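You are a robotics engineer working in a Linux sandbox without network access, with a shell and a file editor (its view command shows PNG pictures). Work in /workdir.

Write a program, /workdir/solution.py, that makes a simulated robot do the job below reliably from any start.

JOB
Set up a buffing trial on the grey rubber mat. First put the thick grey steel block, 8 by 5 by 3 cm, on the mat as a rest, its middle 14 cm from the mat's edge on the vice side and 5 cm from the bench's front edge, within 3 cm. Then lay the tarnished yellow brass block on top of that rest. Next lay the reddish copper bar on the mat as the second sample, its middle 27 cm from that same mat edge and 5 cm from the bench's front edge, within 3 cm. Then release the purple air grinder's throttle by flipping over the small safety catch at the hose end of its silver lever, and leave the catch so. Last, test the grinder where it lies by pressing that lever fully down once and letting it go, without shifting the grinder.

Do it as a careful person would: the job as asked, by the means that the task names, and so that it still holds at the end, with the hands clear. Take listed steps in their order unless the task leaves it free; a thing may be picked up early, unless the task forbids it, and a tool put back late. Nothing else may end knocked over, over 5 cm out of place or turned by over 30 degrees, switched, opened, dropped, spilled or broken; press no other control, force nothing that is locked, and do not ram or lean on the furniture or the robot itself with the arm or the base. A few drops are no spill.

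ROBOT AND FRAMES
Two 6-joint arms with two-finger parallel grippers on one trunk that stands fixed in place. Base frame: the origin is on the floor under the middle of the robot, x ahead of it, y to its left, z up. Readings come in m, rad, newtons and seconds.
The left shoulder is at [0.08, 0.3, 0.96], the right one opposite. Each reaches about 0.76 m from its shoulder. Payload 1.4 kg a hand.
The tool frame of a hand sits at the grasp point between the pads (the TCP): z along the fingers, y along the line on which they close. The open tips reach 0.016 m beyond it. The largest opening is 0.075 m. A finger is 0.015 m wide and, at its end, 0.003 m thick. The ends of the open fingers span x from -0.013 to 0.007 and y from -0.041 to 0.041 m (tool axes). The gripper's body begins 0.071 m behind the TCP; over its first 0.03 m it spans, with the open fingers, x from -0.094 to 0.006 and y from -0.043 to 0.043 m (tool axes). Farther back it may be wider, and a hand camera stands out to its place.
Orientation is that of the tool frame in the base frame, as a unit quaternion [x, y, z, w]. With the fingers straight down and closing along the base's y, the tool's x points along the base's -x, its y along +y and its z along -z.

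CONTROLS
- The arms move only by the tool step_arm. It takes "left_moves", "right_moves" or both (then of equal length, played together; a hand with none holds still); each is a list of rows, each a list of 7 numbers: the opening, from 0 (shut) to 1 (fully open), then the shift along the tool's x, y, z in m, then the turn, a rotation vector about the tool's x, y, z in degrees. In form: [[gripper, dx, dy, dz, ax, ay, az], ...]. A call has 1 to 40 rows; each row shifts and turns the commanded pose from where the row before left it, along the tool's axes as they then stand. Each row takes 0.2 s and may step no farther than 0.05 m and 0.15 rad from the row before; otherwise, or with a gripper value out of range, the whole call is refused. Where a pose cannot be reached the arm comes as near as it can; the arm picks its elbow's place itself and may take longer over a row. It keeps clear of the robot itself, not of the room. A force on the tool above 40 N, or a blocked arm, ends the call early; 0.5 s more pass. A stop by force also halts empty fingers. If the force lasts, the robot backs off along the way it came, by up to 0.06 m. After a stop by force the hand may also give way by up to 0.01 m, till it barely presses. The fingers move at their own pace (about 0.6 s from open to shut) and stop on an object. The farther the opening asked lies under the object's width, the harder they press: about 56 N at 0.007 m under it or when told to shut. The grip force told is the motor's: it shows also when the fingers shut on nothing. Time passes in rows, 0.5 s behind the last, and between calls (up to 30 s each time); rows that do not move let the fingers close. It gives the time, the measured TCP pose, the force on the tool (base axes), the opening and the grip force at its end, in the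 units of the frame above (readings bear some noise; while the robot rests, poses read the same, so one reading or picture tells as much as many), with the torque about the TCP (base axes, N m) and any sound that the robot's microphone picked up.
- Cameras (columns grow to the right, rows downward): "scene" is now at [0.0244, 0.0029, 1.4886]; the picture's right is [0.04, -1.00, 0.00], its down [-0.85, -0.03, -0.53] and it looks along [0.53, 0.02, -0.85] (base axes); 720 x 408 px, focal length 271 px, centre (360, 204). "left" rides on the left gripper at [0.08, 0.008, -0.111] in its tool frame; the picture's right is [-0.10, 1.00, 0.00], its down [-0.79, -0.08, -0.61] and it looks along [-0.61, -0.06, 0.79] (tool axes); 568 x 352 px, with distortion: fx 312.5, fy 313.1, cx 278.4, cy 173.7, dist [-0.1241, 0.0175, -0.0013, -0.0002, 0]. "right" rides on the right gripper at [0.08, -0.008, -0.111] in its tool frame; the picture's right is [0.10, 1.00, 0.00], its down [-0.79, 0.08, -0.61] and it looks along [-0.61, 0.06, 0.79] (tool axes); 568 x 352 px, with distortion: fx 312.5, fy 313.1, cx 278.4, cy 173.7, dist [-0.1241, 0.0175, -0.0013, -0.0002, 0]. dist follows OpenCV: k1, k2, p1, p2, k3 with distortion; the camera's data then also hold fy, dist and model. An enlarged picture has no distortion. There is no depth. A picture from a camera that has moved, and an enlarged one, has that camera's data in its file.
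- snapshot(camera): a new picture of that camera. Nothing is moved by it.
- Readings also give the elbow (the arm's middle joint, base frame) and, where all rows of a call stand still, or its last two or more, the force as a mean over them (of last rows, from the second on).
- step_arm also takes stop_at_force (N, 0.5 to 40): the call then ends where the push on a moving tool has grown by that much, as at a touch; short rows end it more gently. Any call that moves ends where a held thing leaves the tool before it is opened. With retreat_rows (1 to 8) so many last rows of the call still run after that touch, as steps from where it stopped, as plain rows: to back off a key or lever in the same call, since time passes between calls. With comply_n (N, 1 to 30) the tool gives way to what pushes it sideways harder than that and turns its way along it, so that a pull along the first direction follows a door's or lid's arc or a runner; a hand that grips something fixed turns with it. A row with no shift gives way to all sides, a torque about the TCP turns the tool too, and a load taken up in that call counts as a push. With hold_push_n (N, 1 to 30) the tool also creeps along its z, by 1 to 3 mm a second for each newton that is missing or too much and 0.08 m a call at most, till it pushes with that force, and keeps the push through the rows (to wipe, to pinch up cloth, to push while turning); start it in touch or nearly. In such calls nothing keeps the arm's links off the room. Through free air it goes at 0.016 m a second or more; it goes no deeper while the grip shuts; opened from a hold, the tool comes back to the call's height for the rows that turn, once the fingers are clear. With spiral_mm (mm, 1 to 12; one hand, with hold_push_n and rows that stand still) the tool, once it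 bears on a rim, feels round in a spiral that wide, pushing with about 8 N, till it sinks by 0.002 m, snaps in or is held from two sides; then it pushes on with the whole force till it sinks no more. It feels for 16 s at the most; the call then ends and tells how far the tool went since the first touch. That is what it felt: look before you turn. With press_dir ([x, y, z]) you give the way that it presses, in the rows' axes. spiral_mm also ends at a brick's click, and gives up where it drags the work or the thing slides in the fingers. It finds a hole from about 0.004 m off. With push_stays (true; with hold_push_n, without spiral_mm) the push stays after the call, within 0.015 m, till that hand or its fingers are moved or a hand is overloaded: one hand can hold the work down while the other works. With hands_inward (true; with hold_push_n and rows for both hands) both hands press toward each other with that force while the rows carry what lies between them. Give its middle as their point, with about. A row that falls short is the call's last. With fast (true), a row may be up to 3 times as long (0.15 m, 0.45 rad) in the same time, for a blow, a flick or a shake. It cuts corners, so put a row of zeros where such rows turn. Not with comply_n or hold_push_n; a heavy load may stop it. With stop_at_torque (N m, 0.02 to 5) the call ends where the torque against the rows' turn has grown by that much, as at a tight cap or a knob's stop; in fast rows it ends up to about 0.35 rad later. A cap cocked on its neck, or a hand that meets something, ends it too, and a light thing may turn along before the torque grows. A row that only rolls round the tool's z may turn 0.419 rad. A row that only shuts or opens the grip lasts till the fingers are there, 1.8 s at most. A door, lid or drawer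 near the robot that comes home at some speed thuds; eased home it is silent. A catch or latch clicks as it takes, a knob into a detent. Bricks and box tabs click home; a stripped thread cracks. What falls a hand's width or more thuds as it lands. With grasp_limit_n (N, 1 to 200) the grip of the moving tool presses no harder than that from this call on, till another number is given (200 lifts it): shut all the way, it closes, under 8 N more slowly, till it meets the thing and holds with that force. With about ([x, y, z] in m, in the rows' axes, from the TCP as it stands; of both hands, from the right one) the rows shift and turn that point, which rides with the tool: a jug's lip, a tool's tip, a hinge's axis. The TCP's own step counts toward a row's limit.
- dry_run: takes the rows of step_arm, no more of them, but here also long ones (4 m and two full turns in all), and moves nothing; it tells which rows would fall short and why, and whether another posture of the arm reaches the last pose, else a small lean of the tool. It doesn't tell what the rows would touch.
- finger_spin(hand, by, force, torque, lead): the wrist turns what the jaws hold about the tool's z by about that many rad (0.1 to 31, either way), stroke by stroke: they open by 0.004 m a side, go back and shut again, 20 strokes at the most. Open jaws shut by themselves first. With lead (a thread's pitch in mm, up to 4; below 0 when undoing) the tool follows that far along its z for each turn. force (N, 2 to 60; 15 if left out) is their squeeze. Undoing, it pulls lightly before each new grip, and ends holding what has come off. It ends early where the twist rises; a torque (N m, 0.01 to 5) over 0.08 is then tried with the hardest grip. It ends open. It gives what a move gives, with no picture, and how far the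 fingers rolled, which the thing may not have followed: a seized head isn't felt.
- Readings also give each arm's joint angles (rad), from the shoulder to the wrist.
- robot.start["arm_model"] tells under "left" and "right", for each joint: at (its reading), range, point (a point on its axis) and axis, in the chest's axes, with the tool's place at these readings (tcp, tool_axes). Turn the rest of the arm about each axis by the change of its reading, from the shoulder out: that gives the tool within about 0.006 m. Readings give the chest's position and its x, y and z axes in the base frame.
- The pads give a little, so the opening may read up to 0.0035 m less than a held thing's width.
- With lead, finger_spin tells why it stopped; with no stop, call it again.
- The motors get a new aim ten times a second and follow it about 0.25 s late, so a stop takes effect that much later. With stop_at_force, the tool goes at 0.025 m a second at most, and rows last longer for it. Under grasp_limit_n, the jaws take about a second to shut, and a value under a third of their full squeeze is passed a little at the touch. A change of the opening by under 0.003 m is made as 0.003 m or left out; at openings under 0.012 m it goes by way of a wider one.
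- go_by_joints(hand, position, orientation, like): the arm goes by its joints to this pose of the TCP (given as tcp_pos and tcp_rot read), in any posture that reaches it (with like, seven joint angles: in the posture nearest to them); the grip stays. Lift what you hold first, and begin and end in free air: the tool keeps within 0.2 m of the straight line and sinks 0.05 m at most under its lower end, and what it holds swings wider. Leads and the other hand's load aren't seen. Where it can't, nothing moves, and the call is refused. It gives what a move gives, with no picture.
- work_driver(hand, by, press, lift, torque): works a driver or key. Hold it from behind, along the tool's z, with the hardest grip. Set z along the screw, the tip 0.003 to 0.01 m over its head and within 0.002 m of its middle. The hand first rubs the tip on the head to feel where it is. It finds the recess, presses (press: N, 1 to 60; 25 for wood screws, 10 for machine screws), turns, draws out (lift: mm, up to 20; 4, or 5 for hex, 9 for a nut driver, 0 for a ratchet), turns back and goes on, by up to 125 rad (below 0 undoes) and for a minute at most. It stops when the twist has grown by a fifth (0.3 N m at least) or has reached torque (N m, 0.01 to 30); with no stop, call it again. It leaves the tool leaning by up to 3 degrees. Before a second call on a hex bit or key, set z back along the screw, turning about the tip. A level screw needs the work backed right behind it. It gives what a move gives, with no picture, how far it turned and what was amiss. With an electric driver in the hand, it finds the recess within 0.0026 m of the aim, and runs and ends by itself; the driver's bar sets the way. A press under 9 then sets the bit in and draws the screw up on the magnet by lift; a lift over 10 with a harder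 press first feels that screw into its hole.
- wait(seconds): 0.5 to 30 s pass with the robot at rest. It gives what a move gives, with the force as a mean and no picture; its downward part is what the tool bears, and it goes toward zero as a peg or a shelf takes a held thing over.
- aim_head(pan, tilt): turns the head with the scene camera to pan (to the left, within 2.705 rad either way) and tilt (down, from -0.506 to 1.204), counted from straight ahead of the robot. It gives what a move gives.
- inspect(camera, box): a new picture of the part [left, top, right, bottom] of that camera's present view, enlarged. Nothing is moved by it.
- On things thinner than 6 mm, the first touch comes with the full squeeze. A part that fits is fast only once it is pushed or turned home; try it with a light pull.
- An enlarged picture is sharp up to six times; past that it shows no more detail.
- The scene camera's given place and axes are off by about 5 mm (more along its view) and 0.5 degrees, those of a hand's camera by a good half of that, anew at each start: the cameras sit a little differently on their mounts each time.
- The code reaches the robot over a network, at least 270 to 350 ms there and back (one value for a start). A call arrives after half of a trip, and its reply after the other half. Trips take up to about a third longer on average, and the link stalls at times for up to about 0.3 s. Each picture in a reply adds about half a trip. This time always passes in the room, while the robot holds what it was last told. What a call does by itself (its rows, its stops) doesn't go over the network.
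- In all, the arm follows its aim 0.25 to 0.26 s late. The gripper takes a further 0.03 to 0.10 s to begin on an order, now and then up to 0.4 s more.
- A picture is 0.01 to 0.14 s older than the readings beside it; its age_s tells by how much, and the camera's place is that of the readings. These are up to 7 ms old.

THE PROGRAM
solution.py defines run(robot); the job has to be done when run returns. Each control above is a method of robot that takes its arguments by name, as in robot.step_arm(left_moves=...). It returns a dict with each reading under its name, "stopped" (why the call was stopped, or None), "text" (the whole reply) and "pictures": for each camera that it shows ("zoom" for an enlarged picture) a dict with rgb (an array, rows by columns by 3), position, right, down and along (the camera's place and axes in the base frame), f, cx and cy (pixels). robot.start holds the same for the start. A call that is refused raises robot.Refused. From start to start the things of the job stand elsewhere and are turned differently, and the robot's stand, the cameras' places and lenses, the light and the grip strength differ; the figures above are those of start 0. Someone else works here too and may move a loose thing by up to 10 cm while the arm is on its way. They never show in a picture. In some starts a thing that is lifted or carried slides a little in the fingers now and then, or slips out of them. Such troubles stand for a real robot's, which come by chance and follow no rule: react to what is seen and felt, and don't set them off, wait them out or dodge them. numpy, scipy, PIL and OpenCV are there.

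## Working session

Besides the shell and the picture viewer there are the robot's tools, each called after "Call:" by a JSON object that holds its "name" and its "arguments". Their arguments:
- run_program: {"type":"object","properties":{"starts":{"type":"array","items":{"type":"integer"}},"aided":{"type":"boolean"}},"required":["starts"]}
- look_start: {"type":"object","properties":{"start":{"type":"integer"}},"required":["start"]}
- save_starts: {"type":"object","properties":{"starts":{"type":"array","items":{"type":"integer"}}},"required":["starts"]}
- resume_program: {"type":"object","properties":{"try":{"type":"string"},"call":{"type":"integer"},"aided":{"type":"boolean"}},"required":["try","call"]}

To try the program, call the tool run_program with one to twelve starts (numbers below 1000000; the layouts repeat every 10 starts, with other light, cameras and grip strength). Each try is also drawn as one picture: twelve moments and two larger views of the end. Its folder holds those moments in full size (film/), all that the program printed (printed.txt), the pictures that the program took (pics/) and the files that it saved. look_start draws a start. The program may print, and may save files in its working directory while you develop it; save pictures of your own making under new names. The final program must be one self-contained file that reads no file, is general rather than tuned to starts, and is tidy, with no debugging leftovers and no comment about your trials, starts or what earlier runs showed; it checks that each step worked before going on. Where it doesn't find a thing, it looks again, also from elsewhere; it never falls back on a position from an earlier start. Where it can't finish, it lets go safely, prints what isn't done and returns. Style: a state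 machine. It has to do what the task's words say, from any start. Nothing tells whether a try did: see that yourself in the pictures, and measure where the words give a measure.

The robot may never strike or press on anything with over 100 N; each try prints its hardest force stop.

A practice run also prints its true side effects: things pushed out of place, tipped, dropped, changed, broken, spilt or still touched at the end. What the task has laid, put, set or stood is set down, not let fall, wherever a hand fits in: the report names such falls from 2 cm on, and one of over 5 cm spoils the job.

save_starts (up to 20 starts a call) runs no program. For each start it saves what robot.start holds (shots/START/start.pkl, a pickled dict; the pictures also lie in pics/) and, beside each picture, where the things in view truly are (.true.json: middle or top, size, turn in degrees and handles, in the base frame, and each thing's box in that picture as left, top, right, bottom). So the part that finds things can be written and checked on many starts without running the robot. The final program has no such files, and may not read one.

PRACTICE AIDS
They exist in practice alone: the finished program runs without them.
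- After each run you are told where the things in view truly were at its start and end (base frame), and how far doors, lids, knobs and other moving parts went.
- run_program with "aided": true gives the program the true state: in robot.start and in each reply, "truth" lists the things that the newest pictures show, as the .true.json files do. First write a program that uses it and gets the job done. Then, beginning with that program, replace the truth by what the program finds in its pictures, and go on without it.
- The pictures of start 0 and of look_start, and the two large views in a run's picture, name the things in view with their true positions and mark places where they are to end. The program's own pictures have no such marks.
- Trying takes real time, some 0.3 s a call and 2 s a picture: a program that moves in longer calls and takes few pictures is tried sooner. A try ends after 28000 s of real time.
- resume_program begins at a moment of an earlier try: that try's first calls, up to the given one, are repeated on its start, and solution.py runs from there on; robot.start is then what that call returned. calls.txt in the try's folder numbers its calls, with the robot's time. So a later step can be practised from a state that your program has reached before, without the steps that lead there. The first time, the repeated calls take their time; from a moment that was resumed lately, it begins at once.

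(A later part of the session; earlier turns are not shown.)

```bash
cd /workdir && cat src/a_head.py src/e_arm.py
```

```text
"""Sets up a buffing trial: steel rest, brass block, copper bar, safety catch, throttle test.

The head camera finds the things on the bench. Before each contact, the hand's own camera is
matched to them, which tells how far the hand truly is from its readings.
"""
import itertools
import re
from dataclasses import dataclass, field

import cv2
import numpy as np
from scipy import ndimage
from scipy.optimize import least_squares
from scipy.sparse.csgraph import dijkstra
from scipy.spatial.transform import Rotation

BENCH_Z = 0.88
MAT_Z = BENCH_Z + 0.008
UP = np.array([0.0, 0.0, 1.0])
SIZES = {"steel": (0.08, 0.05, 0.03), "brass": (0.06, 0.03, 0.02), "copper": (0.09, 0.025, 0.016)}
WEIGHTS = {"steel": 9.24, "brass": 3.0, "copper": 3.14}  # N


# ---------------------------------------------------------------- geometry

def turn(vector):
    """Rotation matrix of a rotation vector (rad); a stack of vectors gives a stack."""
    return Rotation.from_rotvec(vector).as_matrix()


def turn_vector(matrix):
    return Rotation.from_matrix(matrix).as_rotvec()


def yawed(angle):
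    return turn(np.multiply.outer(angle, UP))


def unit(vector):
    return vector / np.linalg.norm(vector, axis=-1, keepdims=True)


def wrap(angle, period=2 * np.pi):
    return (angle + period / 2) % period - period / 2


@dataclass
class Pose:
    """A place and its axes (the columns of R)."""
    p: np.ndarray
    R: np.ndarray

    def __matmul__(self, other):
        return Pose(self.p + self.R @ other.p, self.R @ other.R)

    def inverse(self):
        return Pose(-self.R.T @ self.p, self.R.T)

    def to_world(self, points):
        return np.asarray(points) @ self.R.T + self.p

    def to_local(self, points):
        return (np.asarray(points) - self.p) @ self.R

    def moved(self, shift):
        return Pose(self.p + shift, self.R)

    def nudged(self, step, about):
        """Shifted by step[:3] and turned by step[3:] about a point, in the world's axes."""
        spin = cv2.Rodrigues(np.asarray(step[3:], float))[0]
        return Pose(about + spin @ (self.p - about) + step[:3], spin @ self.R)

    @property
    def yaw(self):
        return np.arctan2(self.R[1, 0], self.R[0, 0])


@dataclass
class Box:
    pose: Pose
    size: np.ndarray

    SIGNS = np.array(list(itertools.product((-1, 1), repeat=3)))

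    @property
    def top(self):
        return self.pose.p[2] + self.size[2] / 2

    @property
    def bottom(self):
        return self.pose.p[2] - self.size[2] / 2

    def corners(self):
        return self.pose.to_world(self.SIGNS * self.size / 2)

    def distance(self, points):
        over = np.abs(self.pose.to_local(points)) - self.size / 2
        return np.linalg.norm(np.maximum(over, 0), axis=-1) + np.minimum(over.max(axis=-1), 0)

    def edges(self, eye):
        """The edges seen from eye, and for each how far it can be trusted."""
        half = self.size / 2
        local_eye = self.pose.to_local(eye)
        found, weights = [], []
        for along in range(3):
            a, b = (along + 1) % 3, (along + 2) % 3
            for sa, sb in itertools.product((-1, 1), repeat=2):
                facing = int(sa * local_eye[a] > half[a]) + int(sb * local_eye[b] > half[b])
                if facing:
                    ends = np.zeros((2, 3))
                    ends[:, along] = -0.88 * half[along], 0.88 * half[along]
                    ends[:, a], ends[:, b] = sa * (half[a] - 0.0004), sb * (half[b] - 0.0004)
                    found.append(self.pose.to_world(ends))
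                    weights.append(1.0 if facing == 1 else 0.35)
        return np.array(found), np.array(weights)


# ---------------------------------------------------------------- moving an arm

class Setback(Exception):
    """A step did not go as planned; the state machine looks again and retries."""


class Arm:
    """One arm. Its methods take true poses; `error` is how far these lie from the readings.
    `aim` is the reading asked for, `command` the same with allowances for friction and for `push`."""

    FLEX = 0.055  # the share of the arm's give that its readings miss

    def __init__(self, robot, side):
        self.robot, self.side = robot, side
        self.linkage = Linkage(robot.start["arm_model"][side], np.array(robot.start["chest position"]))
        self.error, self.mount = np.zeros(6), np.zeros(3)
        self.matched = False
        self.take(robot.start)
        self.opening = self.width
        self.resume()

    def resume(self):
        """Goes on from where the arm was halted."""
        self.aim = self.command = self.reading
        self.push, self.sliding = np.zeros(3), np.zeros(6)

    def take(self, reply):
        def of(key):
            return np.array(reply[f"{self.side}_{key}"], float)
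        self.reading = Pose(of("tcp_pos"), Rotation.from_quat(of("tcp_rot")).as_matrix())
        self.width = float(of("width"))
        self.clicked = any(line.startswith("heard") and "click" in line for line in reply.get("text", "").splitlines())

    @property
    def pose(self):
        pose = self.linkage.braced(self.reading, -self.FLEX * self.push)
        return pose.nudged(self.error, pose.p)

    @property
    def tip(self):
        return self.pose.to_world(TIP)

    def as_read(self, p, R):
        return p - self.error[:3], turn(-self.error[3:]) @ R

    def solve(self, p, R):
        return self.linkage.solve(*self.as_read(p, R))

    def rows(self, aims, pushes):
        """The rows for these aims and pushes, each with the state that it leaves the arm in.
        The allowance for friction is changed over gradually, lest the arm jump."""
        last, former, turning, sliding = self.command, self.aim, self.sliding, self.sliding
        waiting = list(zip(aims, pushes))
        while waiting or np.abs(turning - sliding).max() > 0.01:
            aim, push = waiting.pop(0) if waiting else (former, pushes[-1])
            turning, former = self.linkage.sliding(turning, former, aim), aim
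            sliding = sliding + np.clip(turning - sliding, -0.5, 0.5)
            for command in map(Pose, *between(last, self.linkage.braced(aim, push * (1 + self.FLEX), sliding), 0.045, 0.14)):
                step, last = last.inverse() @ command, command
                row = [self.opening / FULL_OPENING, *step.p.tolist(), *np.degrees(turn_vector(step.R)).tolist()]
                yield row, (command, aim, push, sliding)

    def play(self, aims, pushes=None, **options):
        """Goes through these aims, exerting one push (N) at each or else the present one."""
        steps = list(self.rows(aims, [self.push] * len(aims) if pushes is None else pushes))
        for first in range(0, len(steps), 40):
            rows, states = zip(*steps[first:first + 40])
            try:
                reply = self.robot.step_arm(**{f"{self.side}_moves": list(rows)}, **options)
            except self.robot.Refused as refusal:
                raise Setback(f"a move was refused: {refusal}") from refusal
            self.take(reply)
            if reply["stopped"]:
                self.resume()
                raise Setback(f"the {self.side} arm was {reply['stopped']}")
            short = re.search(r"out of reach.*?row (\d+)", reply["text"])
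            played = int(short[1]) if short else len(rows)
            self.command, self.aim, self.push, self.sliding = states[played - 1]
            if played < len(rows) and np.linalg.norm(self.aim.p - aims[-1].p) > 0.01:
                raise Setback(f"the {self.side} arm cannot reach that far")

    def follow(self, route, step=0.025):
        """Moves through true poses in free air, easing in and out of each leg. A hand that rests
        far from its aim shows that a stop has left the command elsewhere than reckoned."""
        drift = self.aim.inverse() @ self.reading
        if not self.push.any() and max(np.linalg.norm(drift.p) / 0.015, np.linalg.norm(turn_vector(drift.R)) / 0.05) > 1:
            self.resume()
        aims, last = [], self.aim
        for pose in route:
            goal = Pose(*self.as_read(pose.p, pose.R))
            spin = turn_vector(goal.R @ last.R.T)
            size = max(np.linalg.norm(goal.p - last.p) / step, np.linalg.norm(spin) / min(0.12, 5 * step))
            paces = np.ones(max(1, int(np.ceil(size + 0.8 * (size > 1)))))
            paces[[0, -1]] = 0.6 if len(paces) > 2 else 1
            for share in np.cumsum(paces) / paces.sum():
                aims.append(Pose(last.p + share * (goal.p - last.p), turn(share * spin) @ last.R))
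            last = goal
        self.play(aims)

    def aims_toward(self, goal, gain, step):
        lack = np.r_[goal.p - self.pose.p, turn_vector(goal.R @ self.pose.R.T)]
        return list(map(Pose, *between(self.aim, self.aim.nudged(gain * lack, self.aim.p), step, 0.04)))

    def close_in(self, goal, gain=1.0, step=0.005, **options):
        """Moves on by what the readings still lack of the goal, which works off the joints' lag.
        An overshoot shows that the allowance for friction is too large."""
        lack = goal.p - self.pose.p
        self.play(self.aims_toward(goal, gain, step), **options)
        size = np.linalg.norm(lack)
        if size < 0.012 and (self.pose.p - goal.p) @ lack > 0.002 * size:
            self.linkage.drag = max(0.4, 0.8 * self.linkage.drag)

    def settle(self, goal, within=0.0015, tries=3):
        for _ in range(tries):
            miss = np.linalg.norm(goal.p - self.pose.p)
            if miss > 0.03:
                raise Setback(f"the {self.side} hand does not get where it is sent")
            if miss > within:
                self.close_in(goal, 0.8)

    def approach(self, contact, back=(0.03, 0.008)):
        """Goes in along the fingers, feeling for anything in the way."""
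        for distance in back:
            self.close_in(contact.moved(-distance * contact.R[:, 2]), stop_at_force=25)
        self.close_in(contact, stop_at_force=25)
        self.settle(contact, tries=2)

    def lift(self, level, height, weight):
        """Takes up a load's weight and raises it, all in one call: a call that ends with much
        push on a load that still touches counts as blocked."""
        count = 3 + int(weight / 0.7)
        rising = between(self.aim, Pose(*self.as_read(level.p + 0.004 * UP, level.R)), 1, 0.012)
        aims = list(map(Pose, *rising))
        aims += [aims[-1]] * (count - len(aims))
        pushes = list(np.linspace(self.push, weight * UP, len(aims) + 1)[1:])
        aims += [aims[-1].moved(z * UP) for z in np.linspace(0, height - 0.004, 7)[1:]]
        self.play(aims, pushes + [weight * UP] * 6)

    def relax(self, aims=()):
        """Goes through these aims, then lets the push die away; so a load comes to rest softly."""
        shares = 1 - np.linspace(0, 1, 3 + int(np.linalg.norm(self.push) / 0.8))[1:] ** 1.5
        self.play([*aims] + [aims[-1] if aims else self.aim] * len(shares),
                  np.outer(np.r_[np.ones(len(aims)), shares], self.push))

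    def lower(self):
        """Goes down until the load is borne by something."""
        for _ in range(12):
            height = self.pose.p[2]
            self.play([self.aim.moved(-z * UP) for z in (0.004, 0.008, 0.012, 0.016)])
            if height - self.pose.p[2] < 0.004:
                return

    def rest(self):
        """Waits until the hand has stopped swinging."""
        for _ in range(4):
            before = self.reading.p
            self.take(self.robot.wait(seconds=0.5))
            if np.linalg.norm(self.reading.p - before) < 0.001:
                return

    def set_opening(self, opening):
        self.opening = float(np.clip(opening, 0, FULL_OPENING))
        self.play([self.aim])

    def parked(self, swing=1.0):
        """A pose drawn back from the bench and swung outward, out of the head camera's way."""
        heading = swing * np.radians(55) * np.sign(self.linkage.base[1])
        place = self.linkage.base + yawed(heading) @ (0.21 + 0.02 * swing, 0, 0.10)
        return Pose(place, aimed(heading, np.radians(20))).nudged(self.error, place)

    def withdraw(self):
        """The first move, before anything is known: straight back from the bench, up, then aside."""
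        self.set_opening(0.03)
        ahead = self.parked(0.0)
        back = Pose(np.array([ahead.p[0], *self.pose.p[1:]]), self.pose.R)
        self.follow([back, Pose(np.array([*back.p[:2], ahead.p[2]]), ahead.R), self.parked(0.5), self.parked()])
```

```bash
cd /workdir && grep -n "def \|^class \|^[A-Z_]* =" src/c_find.py src/d_body.py src/g_sight.py src/h_plan.py src/f_bench.py src/b_view.py | cut -c1-170; sed -n '/^# ---.*grinder/,$p' src/c_find.py | head -5
```

```text
src/c_find.py:5:COLOURS = {"steel": ((0.035, 0.02), (0.04, 0.05)), "brass": ((0.25, 0.66), (0.10, 0.20)),
src/c_find.py:10:AXIS_Z = MAT_Z + 0.021
src/c_find.py:12:GRINDER_FLANKS = (((-0.185, 0.006), (-0.159, 0.006)), ((-0.154, 0.008), (-0.138, 0.008)),
src/c_find.py:15:GRINDER_RINGS = ((-0.156, 0.007), (-0.0435, 0.0197), (0.0435, 0.02))
src/c_find.py:17:LEVER_TOP = ((0.027, 0.0429), (-0.003, 0.0395), (-0.034, 0.036), (-0.044, 0.029))
src/c_find.py:18:LEVER_PIVOT = np.array([-0.073, 0.0, 0.024])
src/c_find.py:19:LEVER_TRAVEL = np.radians(10)
src/c_find.py:20:CATCH_PIVOT = np.array([-0.061, 0.0, 0.027])
src/c_find.py:24:def likeness(tones, name, grey):
src/c_find.py:29:def flat_pose(x, y, z, yaw):
src/c_find.py:33:def level_grid(frame, xs, ys):
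src/c_find.py:37:def span_box(frame, xs, ys, zs):
src/c_find.py:43:def split(lines, weights, longest=0.05):
src/c_find.py:53:def fit_flat(view, pose, outline, reaches, spread=(0.01, 0.01, 1e-5, 0.15)):
src/c_find.py:56:        def moved(state):
src/c_find.py:66:def find_mat_corner(view):
src/c_find.py:85:def mat_outline(eye):
src/c_find.py:93:def find_bench_frame(view, mat):
src/c_find.py:107:def resting_sizes(name):
src/c_find.py:113:def top_candidates(view, name, size, level, centre, radius, grey, count=5):
src/c_find.py:151:def colour_support(view, name, box, grey):
src/c_find.py:164:def fit_piece(view, name, box, grey, reaches=(5, 3, 2), **options):
src/c_find.py:177:def grinder_outline(eye):
src/c_find.py:192:def lever_outline(eye):
src/c_find.py:201:def rolled(grinder, angle):
src/c_find.py:205:def righted(grinder, share=1.0):
src/c_find.py:211:def catch_frame(grinder, lean):
src/c_find.py:216:def lever_frame(grinder, angle):
src/c_find.py:222:def find_roll(view, grinder, grey):
src/c_find.py:226:    def score(angle):
src/c_find.py:238:def find_lean(view, grinder):
src/c_find.py:253:def find_sleeve(view, bench, grey):
src/c_find.py:276:def fit_grinder(view, rough, grey):
src/c_find.py:287:def vice_boxes(vice):
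src/c_find.py:300:def grinder_boxes(grinder):
src/c_find.py:311:def vice_outline(_):
src/c_find.py:318:def find_vice(view, bench, grey):
src/d_body.py:4:FULL_OPENING = 0.075
src/d_body.py:5:TIP = np.array([0.005, 0.0, 0.013])  # the fingers' lowest corner, in the tool frame
src/d_body.py:7:FINGER = np.array([[0.013, -0.004, 0.003], [0.002, -0.012, 0.005], [-0.012, -0.024, 0.007],
src/d_body.py:12:def aimed(heading, tilt, lean=0.0):
src/d_body.py:19:def hand_balls(opening):
src/d_body.py:35:def box_balls(box):
src/d_body.py:42:class Linkage:
src/d_body.py:49:    def __init__(self, model, chest):
src/d_body.py:63:    def posture(self, p, R):
src/d_body.py:91:    def joints(self, pose):
src/d_body.py:97:    def sliding(self, before, a, b):
src/d_body.py:102:    def braced(self, pose, push, sliding=0.0):
src/d_body.py:111:    def sag(self, p, R, weight):
src/d_body.py:119:    def solve(self, p, R):
src/d_body.py:125:def clearance(boxes, p, R, balls, forearm=None, doubt=0.0):
src/d_body.py:141:def between(a, b, step=0.012, swing=0.07):
src/d_body.py:149:def cheapest_route(nodes, costs, passable):
src/g_sight.py:4:def finger_outline(opening):
src/g_sight.py:14:def hand_picture(arm):
src/g_sight.py:22:def calibrate_mount(arm):
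src/g_sight.py:43:def hand_view(arm):
src/g_sight.py:55:def likely_shifts(view, lines, weights, reach=50, count=4):
src/g_sight.py:79:def match_hand(arm, view, bench, focus, without=()):
src/g_sight.py:87:    def camera_at(step):
src/g_sight.py:90:    def attempt(shift, reaches):
src/g_sight.py:108:def refind_piece(view, bench, name):
src/g_sight.py:120:def refind_load(arm, view, load):
src/g_sight.py:125:    def motion(state):
src/h_plan.py:4:TILTS = np.radians([15, 22, 29, 35, 40, 45, 49, 53])
src/h_plan.py:6:SLANTS = np.radians([(0, 0), (10, 0), (-10, 0), (20, 0), (-20, 0), (0, 6), (0, -6), (0, 12), (0, -12),
src/h_plan.py:8:SLACKS = (0.0105, 0.006)  # between each open finger and the piece
src/h_plan.py:9:TIP_GAP = 0.003
src/h_plan.py:10:STANDOFF = 0.06
src/h_plan.py:11:LIFT = 0.03
src/h_plan.py:12:MOST_SAG = 0.104  # an arm that hangs farther below its command counts as blocked
src/h_plan.py:13:CHANCE = np.random.default_rng(0)
src/h_plan.py:17:class Grip:
src/h_plan.py:27:    def square(self):
src/h_plan.py:30:    def width(self, size):
src/h_plan.py:33:    def span(self, size):
src/h_plan.py:37:    def opening(self, size):
src/h_plan.py:40:    def poses(self, bench, boxes):
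src/h_plan.py:53:    def pose(self, bench, box):
src/h_plan.py:56:    def squared(self, box):
src/h_plan.py:59:    def load(self, bench, box):
src/h_plan.py:66:class Move:
src/h_plan.py:73:def varied(costs, amount):
src/h_plan.py:78:def standing_off(pose, distance=STANDOFF):
src/h_plan.py:82:def reach_costs(spare):
src/h_plan.py:86:def contact_costs(arm, bench, p, R, opening, without):
src/h_plan.py:102:def slant_cost(grip, size):
src/h_plan.py:108:def grip_costs(bench, name, grip, boxes):
src/h_plan.py:118:def best_pick(bench, name, grip):
src/h_plan.py:136:def room_costs(bench, name, boxes):
src/h_plan.py:148:def lying(size, place, level, yaws):
src/h_plan.py:152:def goal_boxes(bench, name):
src/h_plan.py:166:def spare_boxes(bench, name):
src/h_plan.py:177:def plan_move(bench, arms, takers, name, retries, aside=False):
src/h_plan.py:202:def plan_touch(bench, arms, frames, tip, opening, heading, leeway, tilt, retries):
src/h_plan.py:216:def plan_lookout(arm, bench, focus, axes, retries):
src/h_plan.py:230:def plan_route(arm, bench, goal, load=None, without=()):
src/h_plan.py:238:    def gaps(p, R):
src/h_plan.py:267:    def eased(places):
src/h_plan.py:272:        def passable(a, b):
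src/f_bench.py:4:GOALS = {"steel": (0.05, -0.14), "copper": (0.05, -0.27)}
src/f_bench.py:8:class Bench:
src/f_bench.py:19:    def level(self, points, margin=0.0):
src/f_bench.py:26:    def support(self, name, box):
src/f_bench.py:34:    def goal(self, name):
src/f_bench.py:39:    def miss(self, name):
src/f_bench.py:42:    def in_place(self, name):
src/f_bench.py:48:    def stacked(self, name):
src/f_bench.py:51:    def missing(self):
src/f_bench.py:54:    def things(self, without=()):
src/f_bench.py:60:    def slab(self):
src/f_bench.py:63:    def clutter(self):
src/f_bench.py:67:    def in_sight(self, points, eye, without):
src/f_bench.py:71:    def grinder_support(self, view):
src/f_bench.py:82:    def landmarks(self, eye, without=()):
src/f_bench.py:100:    def grey_in(self, view):
src/f_bench.py:110:    def settled(self, view, name, box):
src/f_bench.py:117:    def candidates(self, view, name, size, centre, radius, grey):
src/f_bench.py:131:    def note_grinder(self, view, rough, grey):
src/f_bench.py:135:    def note_missing(self, view, centre):
src/f_bench.py:150:class Head:
src/f_bench.py:155:    def __init__(self, robot):
src/f_bench.py:159:    def zoom(self, points):
src/f_bench.py:166:    def overview(self, corner):
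src/f_bench.py:169:    def find_bench(self, skip=0):
src/f_bench.py:190:    def confirm(self, bench, name, box):
src/f_bench.py:199:    def find_piece(self, bench, name):
src/f_bench.py:211:    def survey(self, bench):
src/b_view.py:4:class View:
src/b_view.py:7:    def __init__(self, picture):
src/b_view.py:21:    def project(self, points, pose=None):
src/b_view.py:25:    def rays(self, pixels):
src/b_view.py:29:    def on_level(self, pixels, z):
src/b_view.py:33:    def shows(self, pixels, border=2):
src/b_view.py:37:    def hide(self, points, grow=3):
src/b_view.py:44:    def slope_across(self, pixels, normals):
src/b_view.py:48:def without_ribs(tones):
src/b_view.py:63:def sample(image, pixels):
src/b_view.py:72:def firmness(slope):
src/b_view.py:78:def trace_edge(view, ends, reach):
src/b_view.py:107:def fit_edges(view, lines, weights, camera_at, spread, start, reaches):
src/b_view.py:129:        def misses(scaled):
src/b_view.py:138:def edge_support(view, lines, weights, pose=None):
```

```bash
cd /workdir && cat src/d_body.py; grep "^SURVEY" runs/031_start5/log.txt | tail -3 | cut -c1-200
```

```text
# ---------------------------------------------------------------- the robot's body

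FULL_OPENING = 0.075
TIP = np.array([0.005, 0.0, 0.013])  # the fingers' lowest corner, in the tool frame
# Slices through a finger: z, the x of its slanted edge, its thickness.
FINGER = np.array([[0.013, -0.004, 0.003], [0.002, -0.012, 0.005], [-0.012, -0.024, 0.007],
                   [-0.024, -0.037, 0.012], [-0.036, -0.052, 0.017], [-0.046, -0.070, 0.021],
                   [-0.054, -0.094, 0.024], [-0.071, -0.094, 0.024]])


def aimed(heading, tilt, lean=0.0):
    """Tool axes for fingers that point down, tilted forward along the heading, leaning sideways."""
    heading, tilt, lean = np.broadcast_arrays(heading, tilt, lean)
    angles = np.stack([heading, lean, np.pi - tilt], axis=-1)
    return Rotation.from_euler("ZXY", angles.reshape(-1, 3)).as_matrix().reshape(heading.shape + (3, 3))


def hand_balls(opening):
    """Balls (x, y, z, radius) that cover the hand, in the tool frame."""
    balls = []
    for z, far, thick in FINGER:
        for x in np.linspace(0.006, far, 2 + int((0.006 - far) / 0.016)):
            for side in (-1, 1):
                balls += [(x, side * (opening / 2 + out), z, 0.0) for out in (0.0, thick)]
    for x, y in itertools.product(np.linspace(-0.094, 0.006, 6), np.linspace(-0.044, 0.044, 5)):
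        balls += [(x, y, -0.072, 0.0), (x, y, -0.1, 0.0)]
    balls += [(-0.044, 0, z, 0.032) for z in (-0.12, -0.145)]
    balls += [(x, 0, -0.167, 0.04) for x in (-0.044, -0.09)]
    balls += [(x, 0, -0.128, 0.007) for x in (0.0, 0.02, 0.04, 0.06)]
    balls.append((0.083, 0, -0.128, 0.014))
    return np.array(balls)


def box_balls(box):
    """Points on a box's edges and faces, in the form of hand_balls."""
    steps = [np.linspace(-s / 2, s / 2, 2 + int(s / 0.018)) for s in box.size]
    points = box.pose.to_world(list(itertools.product(*steps)))
    return np.column_stack([points, np.zeros(len(points))])


class Linkage:
    """Closed-form postures of one arm."""

    STIFFNESS = np.array([80, 80, 80, 10, 10, 10])  # N m per rad
    FRICTION = np.array([4, 0, 9, 8, 6, 4.5]) / 1000  # how far a turning joint trails, in rad
    FRICTION_BY_REACH = np.array([0, 0.024, 0, 0, 0, 0])

    def __init__(self, model, chest):
        points, axes = np.array(model["point"]) + chest, np.array(model["axis"])
        self.limits = np.array(model["range"])[[1, 3, 4, 5, 6]]
        self.base = np.array([*points[0, :2], points[1, 2]])
        self.offset = np.linalg.norm(points[1] - self.base)
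        self.upper, self.fore = np.linalg.norm(np.diff(points[2:5], axis=0), axis=1)
        along = np.linalg.lstsq(np.column_stack([axes[5], -axes[6]]), points[6] - points[5], rcond=None)[0]
        wrist = points[5] + along[0] * axes[5]
        self.link = np.linalg.norm(wrist - points[4])
        self.wrist = np.array(model["tool_axes"]) @ (wrist - model["tcp"] - chest)
        bend = np.arccos(unit(points[3] - points[2]) @ unit(points[4] - points[3]))
        self.crook = model["at"][3] - bend
        self.drag = 0.9  # the share of the friction that commands allow for

    def posture(self, p, R):
        """For stacks of tool poses: the spare reach (m, below 0 out of reach), then the angles,
        places and axes of the joints from the shoulder to the roll."""
        wrist = p + R @ self.wrist
        out = unit((wrist - self.base) * (1, 1, 0))
        across = np.cross(UP, out)
        fingers = R[..., 2]
        aside = (fingers * across).sum(axis=-1)
        flat = unit(fingers - aside[..., None] * across)
        joint = wrist - self.link * flat
        radial = ((joint - self.base) * out).sum(axis=-1) - self.offset
        rise = joint[..., 2] - self.base[2]
        span = np.hypot(radial, rise)
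        cosine = (span ** 2 - self.upper ** 2 - self.fore ** 2) / (2 * self.upper * self.fore)
        bend = np.arccos(np.clip(cosine, -1, 1))
        shoulder = np.arctan2(radial, rise) - np.arctan2(self.fore * np.sin(bend),
                                                         self.upper + self.fore * np.cos(bend))
        pitch = np.arctan2((flat * out).sum(axis=-1), flat[..., 2]) % (2 * np.pi)
        level = np.cross(across, flat)
        roll = np.arctan2((R[..., 1] * level).sum(axis=-1), (R[..., 0] * level).sum(axis=-1))
        angles = np.stack([shoulder, bend + self.crook, pitch - shoulder - bend - self.crook,
                           np.pi / 2 + np.arcsin(aside), roll], axis=-1)
        room = np.minimum(angles - self.limits[:, 0], self.limits[:, 1] - angles).min(axis=-1)
        spare = np.minimum.reduce([self.upper + self.fore - span, 0.15 * room, radial - 0.135])
        root = self.base + self.offset * out
        elbow = root + self.upper * (np.sin(shoulder)[..., None] * out + np.cos(shoulder)[..., None] * UP)
        return spare, angles, (root, elbow, joint, wrist, wrist), (across, across, across, level, fingers)

    def joints(self, pose):
        """The places and axes of all six joints, and the tool's shift and turn for a turn of each."""
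        _, _, places, axes = self.posture(pose.p, pose.R)
        places, axes = np.array((self.base, *places)), np.array((UP, *axes))
        return places, axes, np.hstack([np.cross(axes, pose.p - places), axes])

    def sliding(self, before, a, b):
        """Which way each joint has last turned (-1 to 1), after a move from a to b."""
        move = np.r_[b.p - a.p, turn_vector(b.R @ a.R.T)]
        return np.clip(before + np.linalg.lstsq(self.joints(b)[2].T, move, rcond=1e-3)[0] / 0.003, -1, 1)

    def braced(self, pose, push, sliding=0.0):
        """The command under which the springy joints reach the pose and there exert this force (N)."""
        places, axes, motions = self.joints(pose)
        gives = motions[:, :3] @ push / self.STIFFNESS
        friction = self.FRICTION + self.FRICTION_BY_REACH * abs(motions[1, 2]) + 0.07 * np.abs(gives) * (push[2] > 0)
        for place, axis, angle in reversed(list(zip(places, axes, gives + self.drag * sliding * friction))):
            pose = pose.nudged(np.r_[0, 0, 0, axis * angle], place)
        return pose

    def sag(self, p, R, weight):
        """For stacks of tool poses, how far at most the tool hangs below its command under a load."""
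        _, _, places, axes = self.posture(p, R)
        motions = np.moveaxis(np.cross(axes, p - np.array(places)), 0, -2)
        levers = motions[..., 2]
        angles = (1.12 * weight / self.STIFFNESS + self.FRICTION_BY_REACH)[1:] * levers + self.FRICTION[1:] * np.sign(levers)
        return np.linalg.norm((angles[..., None] * motions).sum(axis=-2), axis=-1)

    def solve(self, p, R):
        """The spare reach, and the middles of balls that cover the forearm."""
        spare, _, (_, elbow, joint, _, _), _ = self.posture(p, R)
        return spare, np.stack([joint + share * (elbow - joint) for share in (0, 0.2, 0.4, 0.6)], axis=-2)


def clearance(boxes, p, R, balls, forearm=None, doubt=0.0):
    """For stacks of tool poses, the least gap between the balls and the boxes. A doubt about the
    tool's orientation (rad) takes off more of it the farther a ball is from the fingertips."""
    points = p[:, None] + balls[:, :3] @ R.transpose(0, 2, 1)
    radii = balls[:, 3] + doubt * np.linalg.norm(balls[:, :3], axis=1)
    if forearm is not None:
        points = np.concatenate([points, forearm], axis=1)
        radii = np.r_[radii, [0.045] * forearm.shape[1]]
    gap = np.full(len(p), 0.06)
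    for box in boxes:
        near = np.flatnonzero(box.distance(p) < 0.4)
        if len(near):
            gap[near] = np.minimum(gap[near], (box.distance(points[near]) - radii).min(axis=1))
    return gap


def between(a, b, step=0.012, swing=0.07):
    """Evenly spaced poses from a (left out) to b, as stacks of places and axes."""
    spin = turn_vector(b.R @ a.R.T)
    count = int(np.ceil(max(np.linalg.norm(b.p - a.p) / step, np.linalg.norm(spin) / swing, 1)))
    shares = np.arange(1, count + 1)[:, None] / count
    return a.p + shares * (b.p - a.p), turn(shares * spin) @ a.R


def cheapest_route(nodes, costs, passable):
    """The cheapest way from nodes[0] to nodes[1], straightened; legs are tested once they are wanted."""
    costs, tested = costs.copy(), set()
    for _ in range(120):
        total, before = dijkstra(costs, indices=0, return_predecessors=True)
        if not np.isfinite(total[1]):
            return None
        order = [1]
        while order[0] != 0:
            order.insert(0, before[order[0]])
        legs = set(zip(order, order[1:]))
        blocked = {(a, b) for a, b in legs - tested if not passable(nodes[a], nodes[b])}
        tested |= legs - blocked
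        for a, b in blocked:
            costs[a, b] = np.inf
        if not blocked:
            ahead, route = [nodes[k] for k in order], []
            while len(ahead) > 1:
                reach = next(k for k in range(len(ahead) - 1, 0, -1) if k == 1 or passable(ahead[0], ahead[k]))
                ahead = ahead[reach:]
                route.append(ahead[0])
            return route
    return None

SURVEY d33 9s edge [499.9  21.4 880. ] 0.7 vice [  2.5 325.1  -0. ] grinder (array([159.5, -91.1,  29. ]), '78 roll 0 lean -9') brass[  62.8 -135.7   48. ]68 steel[  53.4 -136.2   23. ]75 copper[  50.
SURVEY d40 8s edge [499.9  21.4 880. ] 0.7 vice [  2.5 325.1  -0. ] grinder (array([161.1, -91.4,  29. ]), '80 roll 0 lean 47') brass[  62.7 -135.7   48. ]68 steel[  53.3 -136.7   23. ]76 copper[  50.
SURVEY d48 7s edge [499.9  21.4 880. ] 0.7 vice [  2.5 325.1  -0. ] grinder (array([144.7, -88.8,  29. ]), '80 roll -6 lean 47') brass[  63.3 -135.9   48. ]68 steel[  53.5 -136.    23. ]75 copper[  50
```

```bash
cd /workdir && sed -n '1,22p;175,331p' src/c_find.py; sed -n '200,229p' src/h_plan.py
```

```text
# ---------------------------------------------------------------- finding things

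# Colours as (red over green, green over blue) in log steps from the mat's grey, and their spread.
COLOURS = {"steel": ((0.035, 0.02), (0.04, 0.05)), "brass": ((0.25, 0.66), (0.10, 0.20)),
           "copper": ((0.42, 0.34), (0.16, 0.11)), "purple": ((0.36, -0.24), (0.17, 0.12)),
           "blue": ((-0.28, -0.52), (0.13, 0.18))}

# The grinder's frame: on its axis amid the purple sleeve, x toward the disc, z up.
AXIS_Z = MAT_Z + 0.021
# Pairs of (x, radius): hose, ferrule, coupler, housing, sleeve, nose; and where the colour changes.
GRINDER_FLANKS = (((-0.185, 0.006), (-0.159, 0.006)), ((-0.154, 0.008), (-0.138, 0.008)),
                  ((-0.112, 0.0113), (-0.094, 0.0113)), ((-0.066, 0.0197), (-0.046, 0.0197)),
                  ((-0.04, 0.02), (0.0, 0.02)), ((0.0, 0.02), (0.04, 0.02)), ((0.057, 0.0197), (0.074, 0.0135)))
GRINDER_RINGS = ((-0.156, 0.007), (-0.0435, 0.0197), (0.0435, 0.02))
# Pairs of (x, z) along the top of the released lever.
LEVER_TOP = ((0.027, 0.0429), (-0.003, 0.0395), (-0.034, 0.036), (-0.044, 0.029))
LEVER_PIVOT = np.array([-0.073, 0.0, 0.024])
LEVER_TRAVEL = np.radians(10)
CATCH_PIVOT = np.array([-0.061, 0.0, 0.027])
CATCH_LOCKED, CATCH_FLIPPED = np.radians([-14, 51])  # its lean toward the disc



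def grinder_outline(eye):
    """Flanks and rings of the grinder as seen from eye, in its frame. The lever hides its top."""
    facing, distance = np.arctan2(eye[2], eye[1]), max(np.hypot(eye[1], eye[2]), 0.03)
    lines = []
    for (x0, r0), (x1, r1) in GRINDER_FLANKS:
        for angle in facing + np.array([-1, 1]) * np.arccos(r0 / distance):
            if np.sin(angle) < 0.5 or not -0.08 < x0 < 0.03 or (np.sin(facing) < 0.55 and x0 > -0.05):
                lines.append([(x, r * np.cos(angle), r * np.sin(angle)) for x, r in ((x0, r0), (x1, r1))])
    for x, r in GRINDER_RINGS:
        angles = facing + np.linspace(-0.85, 0.85, 5 if r > 0.01 else 3) * np.arccos(r / distance)
        ring = np.column_stack([np.full(len(angles), x), r * np.cos(angles), r * np.sin(angles)])
        lines += [[a, b] for a, b in zip(ring, ring[1:]) if a[2] + b[2] < 0.036 or x > 0]
    return np.array(lines), np.ones(len(lines))


def lever_outline(eye):
    """The lever's two long edges as seen from eye, in the grinder's frame."""
    lines = []
    for y in (-0.0058, 0.0058):
        edge = [(x, y, z - 0.0022 * (eye[1] / y > 1)) for x, z in LEVER_TOP]
        lines += list(zip(edge, edge[1:]))
    return np.array(lines), np.ones(len(lines))


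def rolled(grinder, angle):
    return Pose(grinder.p, yawed(grinder.yaw) @ turn((angle, 0, 0)))


def righted(grinder, share=1.0):
    """Where the grinder would lie if it rolled this share of the way until its lever is on top."""
    roll = np.arctan2(grinder.R[2, 1], grinder.R[2, 2])
    return rolled(grinder, (1 - share) * roll).moved(yawed(grinder.yaw)[:, 1] * (AXIS_Z - MAT_Z) * share * roll)


def catch_frame(grinder, lean):
    """On the catch's hinge, with z along the catch."""
    return grinder @ Pose(CATCH_PIVOT, turn((0, lean, 0)))


def lever_frame(grinder, angle):
    """On the lever's top near its free end, with z square to it, when it is pressed by this angle."""
    spot = Pose(np.array([0.019, 0.0, 0.042]) - LEVER_PIVOT, turn((0, -0.11, 0)))
    return grinder @ Pose(LEVER_PIVOT, turn((0, angle, 0))) @ spot


def find_roll(view, grinder, grey):
    """The grinder turned about its axis until the lever's edges and its bare face fit the picture."""
    face = [(x, y, z) for x, z in np.linspace(LEVER_TOP[0], LEVER_TOP[2], 12) for y in (-0.004, 0, 0.004)]

    def score(angle):
        pose = rolled(grinder, angle)
        lines, _ = lever_outline(pose.to_local(view.pose.p))
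        ends = view.project(pose.to_world(lines))
        normals = unit(ends[:, 1] - ends[:, 0])[:, ::-1] * (-1, 1)
        slopes = view.slope_across(np.linspace(ends[:, 0], ends[:, 1], 12), normals).mean(axis=0)
        purple = likeness(sample(view.tones, view.project(pose.to_world(face))), "purple", grey).mean()
        return np.sqrt(np.linalg.norm(slopes, axis=-1)).mean() * (1 - purple) * (1 - 0.2 * abs(angle))
    angles = np.radians(np.arange(-50, 50, 0.25))
    return rolled(grinder, angles[ndimage.gaussian_filter1d([score(angle) for angle in angles], 3).argmax()])


def find_lean(view, grinder):
    """The catch's lean, from the edges of its two wire legs; None if they do not show."""
    legs = np.linspace([(0, -0.0045, 0.003), (0, 0.0045, 0.003)], [(0, -0.004, 0.021), (0, 0.004, 0.021)], 14)
    leans, shifts = np.radians(np.arange(-24, 62)), np.linspace(-0.003, 0.003, 13)
    widths = np.linspace(-0.0012, 0.0012, 5) * view.f / view.pose.to_local(grinder.p)[2]
    scores = []
    for lean in leans:
        pixels = view.project(catch_frame(grinder, lean).to_world(legs) + shifts[:, None, None, None] * grinder.R[:, 0])
        normals = unit(pixels[0, -1] - pixels[0, 0])[:, ::-1] * (-1, 1)
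        slopes = [np.linalg.norm(view.slope_across(pixels + width * normals, normals), axis=-1) for width in widths]
        scores.append(np.sqrt(np.mean(slopes, axis=0)).mean(axis=(1, 2)) * (1 - 0.05 * (shifts / 0.003) ** 2))
    scores = ndimage.gaussian_filter(scores, 1).max(axis=1)
    return leans[scores.argmax()] if scores.max() > 0.21 else None


def find_sleeve(view, bench, grey):
    """The purple sleeve's rough pose; x points to the end without the red hose."""
    xs, ys = np.arange(0.0, 0.45, 0.001), np.arange(-0.6, 0.3, 0.001)
    grid = level_grid(bench.moved((AXIS_Z - BENCH_Z) * UP), xs, ys)
    pixels = view.project(grid)
    tones = sample(view.tones, pixels)
    purple = (tones[..., 1] - grey[0] > 0.1) & (tones[..., 2] - grey[1] < -0.07) & view.shows(pixels)
    labels, count = ndimage.label(ndimage.binary_opening(ndimage.binary_closing(purple, iterations=4), iterations=4))
    if not count:
        return None
    points = grid[labels == 1 + np.argmax(np.bincount(labels.ravel())[1:])]
    if not 1500 < len(points) < 8000:
        return None
    axis = np.linalg.svd(points - points.mean(axis=0), full_matrices=False)[2][0]
    reds = []
    for sign in (1, -1):
        frame = Pose(points.mean(axis=0), yawed(np.arctan2(sign * axis[1], sign * axis[0])))
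        behind = level_grid(frame, np.arange(-0.26, -0.15, 0.002), np.arange(-0.05, 0.05, 0.002))
        tones = sample(view.tones, view.project(behind))
        reds.append((((tones[..., 1] - grey[0] > 0.5) & (tones[..., 2] - grey[1] < 0.25)).mean(), sign, frame))
    return max(reds)[2]


def fit_grinder(view, rough, grey):
    """The grinder's pose near a rough one, and its catch's lean; None for what does not show."""
    fits = [fit_flat(view, Pose(rough.p, yawed(rough.yaw + swing)), grinder_outline, (12, 8, 4, 2))
            for swing in np.linspace(-0.24, 0.24, 9)]
    pose, firm, seen = max(fits, key=lambda fit: fit[1])
    if firm < 0.7 or seen < 0.5:
        return None, None
    pose = find_roll(view, pose, grey)
    return pose, find_lean(view, pose)


def vice_boxes(vice):
    """The vice, in a frame on the bench under the middle of its base plate's front edge."""
    return [span_box(vice, *bounds) for bounds in (
        ((0.0, 0.125), (-0.09, 0.09), (0.0, 0.021)),
        ((0.035, 0.07), (-0.083, 0.083), (0.0, 0.032)),
        ((0.0, 0.173), (-0.047, 0.047), (0.0, 0.116)),
        ((-0.066, 0.03), (-0.067, 0.067), (0.07, 0.154)),
        ((0.03, 0.075), (-0.06, 0.06), (0.07, 0.14)),
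        ((-0.045, 0.005), (-0.025, 0.025), (0.1, 0.163)),
        ((-0.115, -0.04), (-0.066, 0.066), (-0.02, 0.135)),
        ((-0.15, -0.1), (-0.03, 0.09), (-0.05, 0.075)))]


def grinder_boxes(grinder):
    """Body, lever, catch, spindle, disc and the first stretch of the hose."""
    return [span_box(grinder, *bounds) for bounds in (
        ((-0.082, 0.078), (-0.02, 0.02), (-0.02, 0.02)),
        ((-0.077, 0.03), (-0.008, 0.008), (0.02, 0.043)),
        ((-0.07, -0.04), (-0.006, 0.006), (0.02, 0.052)),
        ((0.078, 0.12), (-0.01, 0.01), (-0.01, 0.01)),
        ((0.12, 0.14), (-0.026, 0.026), (-0.026, 0.026)),
        ((-0.33, -0.082), (-0.012, 0.012), (-0.02, 0.011)))]


def vice_outline(_):
    lines = [[(0.005, -0.104, 0.005), (0.18, -0.104, 0.005)], [(0.184, -0.1, 0.005), (0.184, -0.06, 0.005)],
             [(0.08, -0.0455, 0.114), (0.168, -0.0455, 0.114)], [(0.08, 0.0455, 0.114), (0.168, 0.0455, 0.114)],
             [(0.171, -0.04, 0.114), (0.171, 0.04, 0.114)], [(-0.062, -0.06, 0.143), (-0.062, 0.06, 0.143)]]
    return np.array(lines), np.ones(len(lines))


def find_vice(view, bench, grey):
    """Slides the vice's outline along the bench's front edge to where its blue and its edges show."""
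    lines, weights = vice_outline(None)
    paint = np.array([(x, y, z) for x, z in ((-0.085, 0.115), (-0.1, 0.09)) for y in np.linspace(-0.045, 0.045, 7)]
                     + [(x, -0.047, z) for x in (0.09, 0.12, 0.15) for z in (0.05, 0.07, 0.09)])
    best = (0.0, None)
    for x, y in itertools.product(np.arange(-0.012, 0.013, 0.003), np.arange(0.15, 0.7, 0.002)):
        vice = bench.moved(bench.R @ (x, y, 0))
        blue = likeness(sample(view.tones, view.project(vice.to_world(paint))), "blue", grey).mean()
        if blue > 0.15:
            firm, seen = edge_support(view, vice.to_world(lines), weights)
            best = max(best, (firm * seen * (0.5 + blue), vice), key=lambda entry: entry[0])
    return best[1] if best[0] > 0.3 else None



def plan_touch(bench, arms, frames, tip, opening, heading, leeway, tilt, retries):
    """The arm and the hand's pose, in a part's frame, for keeping the fingertips at this point of
    the part while it moves through the frames, near the heading and the tilt wished for."""
    swings, tilts = np.array(list(itertools.product(np.linspace(-2.5, 2.5, 11), np.radians(np.arange(35, 72, 2))))).T
    R = aimed(heading + leeway * swings, tilts)
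    p = tip - R @ TIP
    total = np.array([sum(contact_costs(arm, bench, frame.to_world(p), frame.R @ R, opening, ("grinder",))
                          for frame in frames) for arm in arms]) + swings ** 2 + ((tilts - tilt) / 0.2) ** 2
    if not np.isfinite(total.min()):
        raise Setback("no hand can reach the grinder safely")
    arm, best = np.unravel_index(varied(total, retries).argmin(), total.shape)
    return arms[arm], Pose(p[best], R[best])


def plan_lookout(arm, bench, focus, axes, retries):
    """A pose with room to spare from which the hand's camera sees the focus and what lies around it."""
    heading, _, tilt = Rotation.from_matrix(axes).as_euler("ZXY")
    swings, tilts, backs = np.array(list(itertools.product(
        np.linspace(-1.2, 1.2, 13), np.linspace(0.25, 0.95, 8), (0.11, 0.135, 0.16)))).T
    R = aimed(heading + swings, tilts)
    p = focus - backs[:, None] * R[..., 2]
    spare, forearm = arm.solve(p, R)
    gap = clearance(bench.things() + [bench.slab()], p, R, hand_balls(FULL_OPENING), forearm, 0.06)
    awkward = 0.008 * np.abs(swings) + 0.02 * np.abs(tilts - min(wrap(np.pi - tilt), 0.6)) + 0.05 * np.abs(backs - 0.125)
    best = np.argmax(np.minimum(gap, 0.032) - varied(awkward, 0.01 * retries) - 2 * np.maximum(0.025 - spare, 0))
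    return Pose(p[best], R[best])
```

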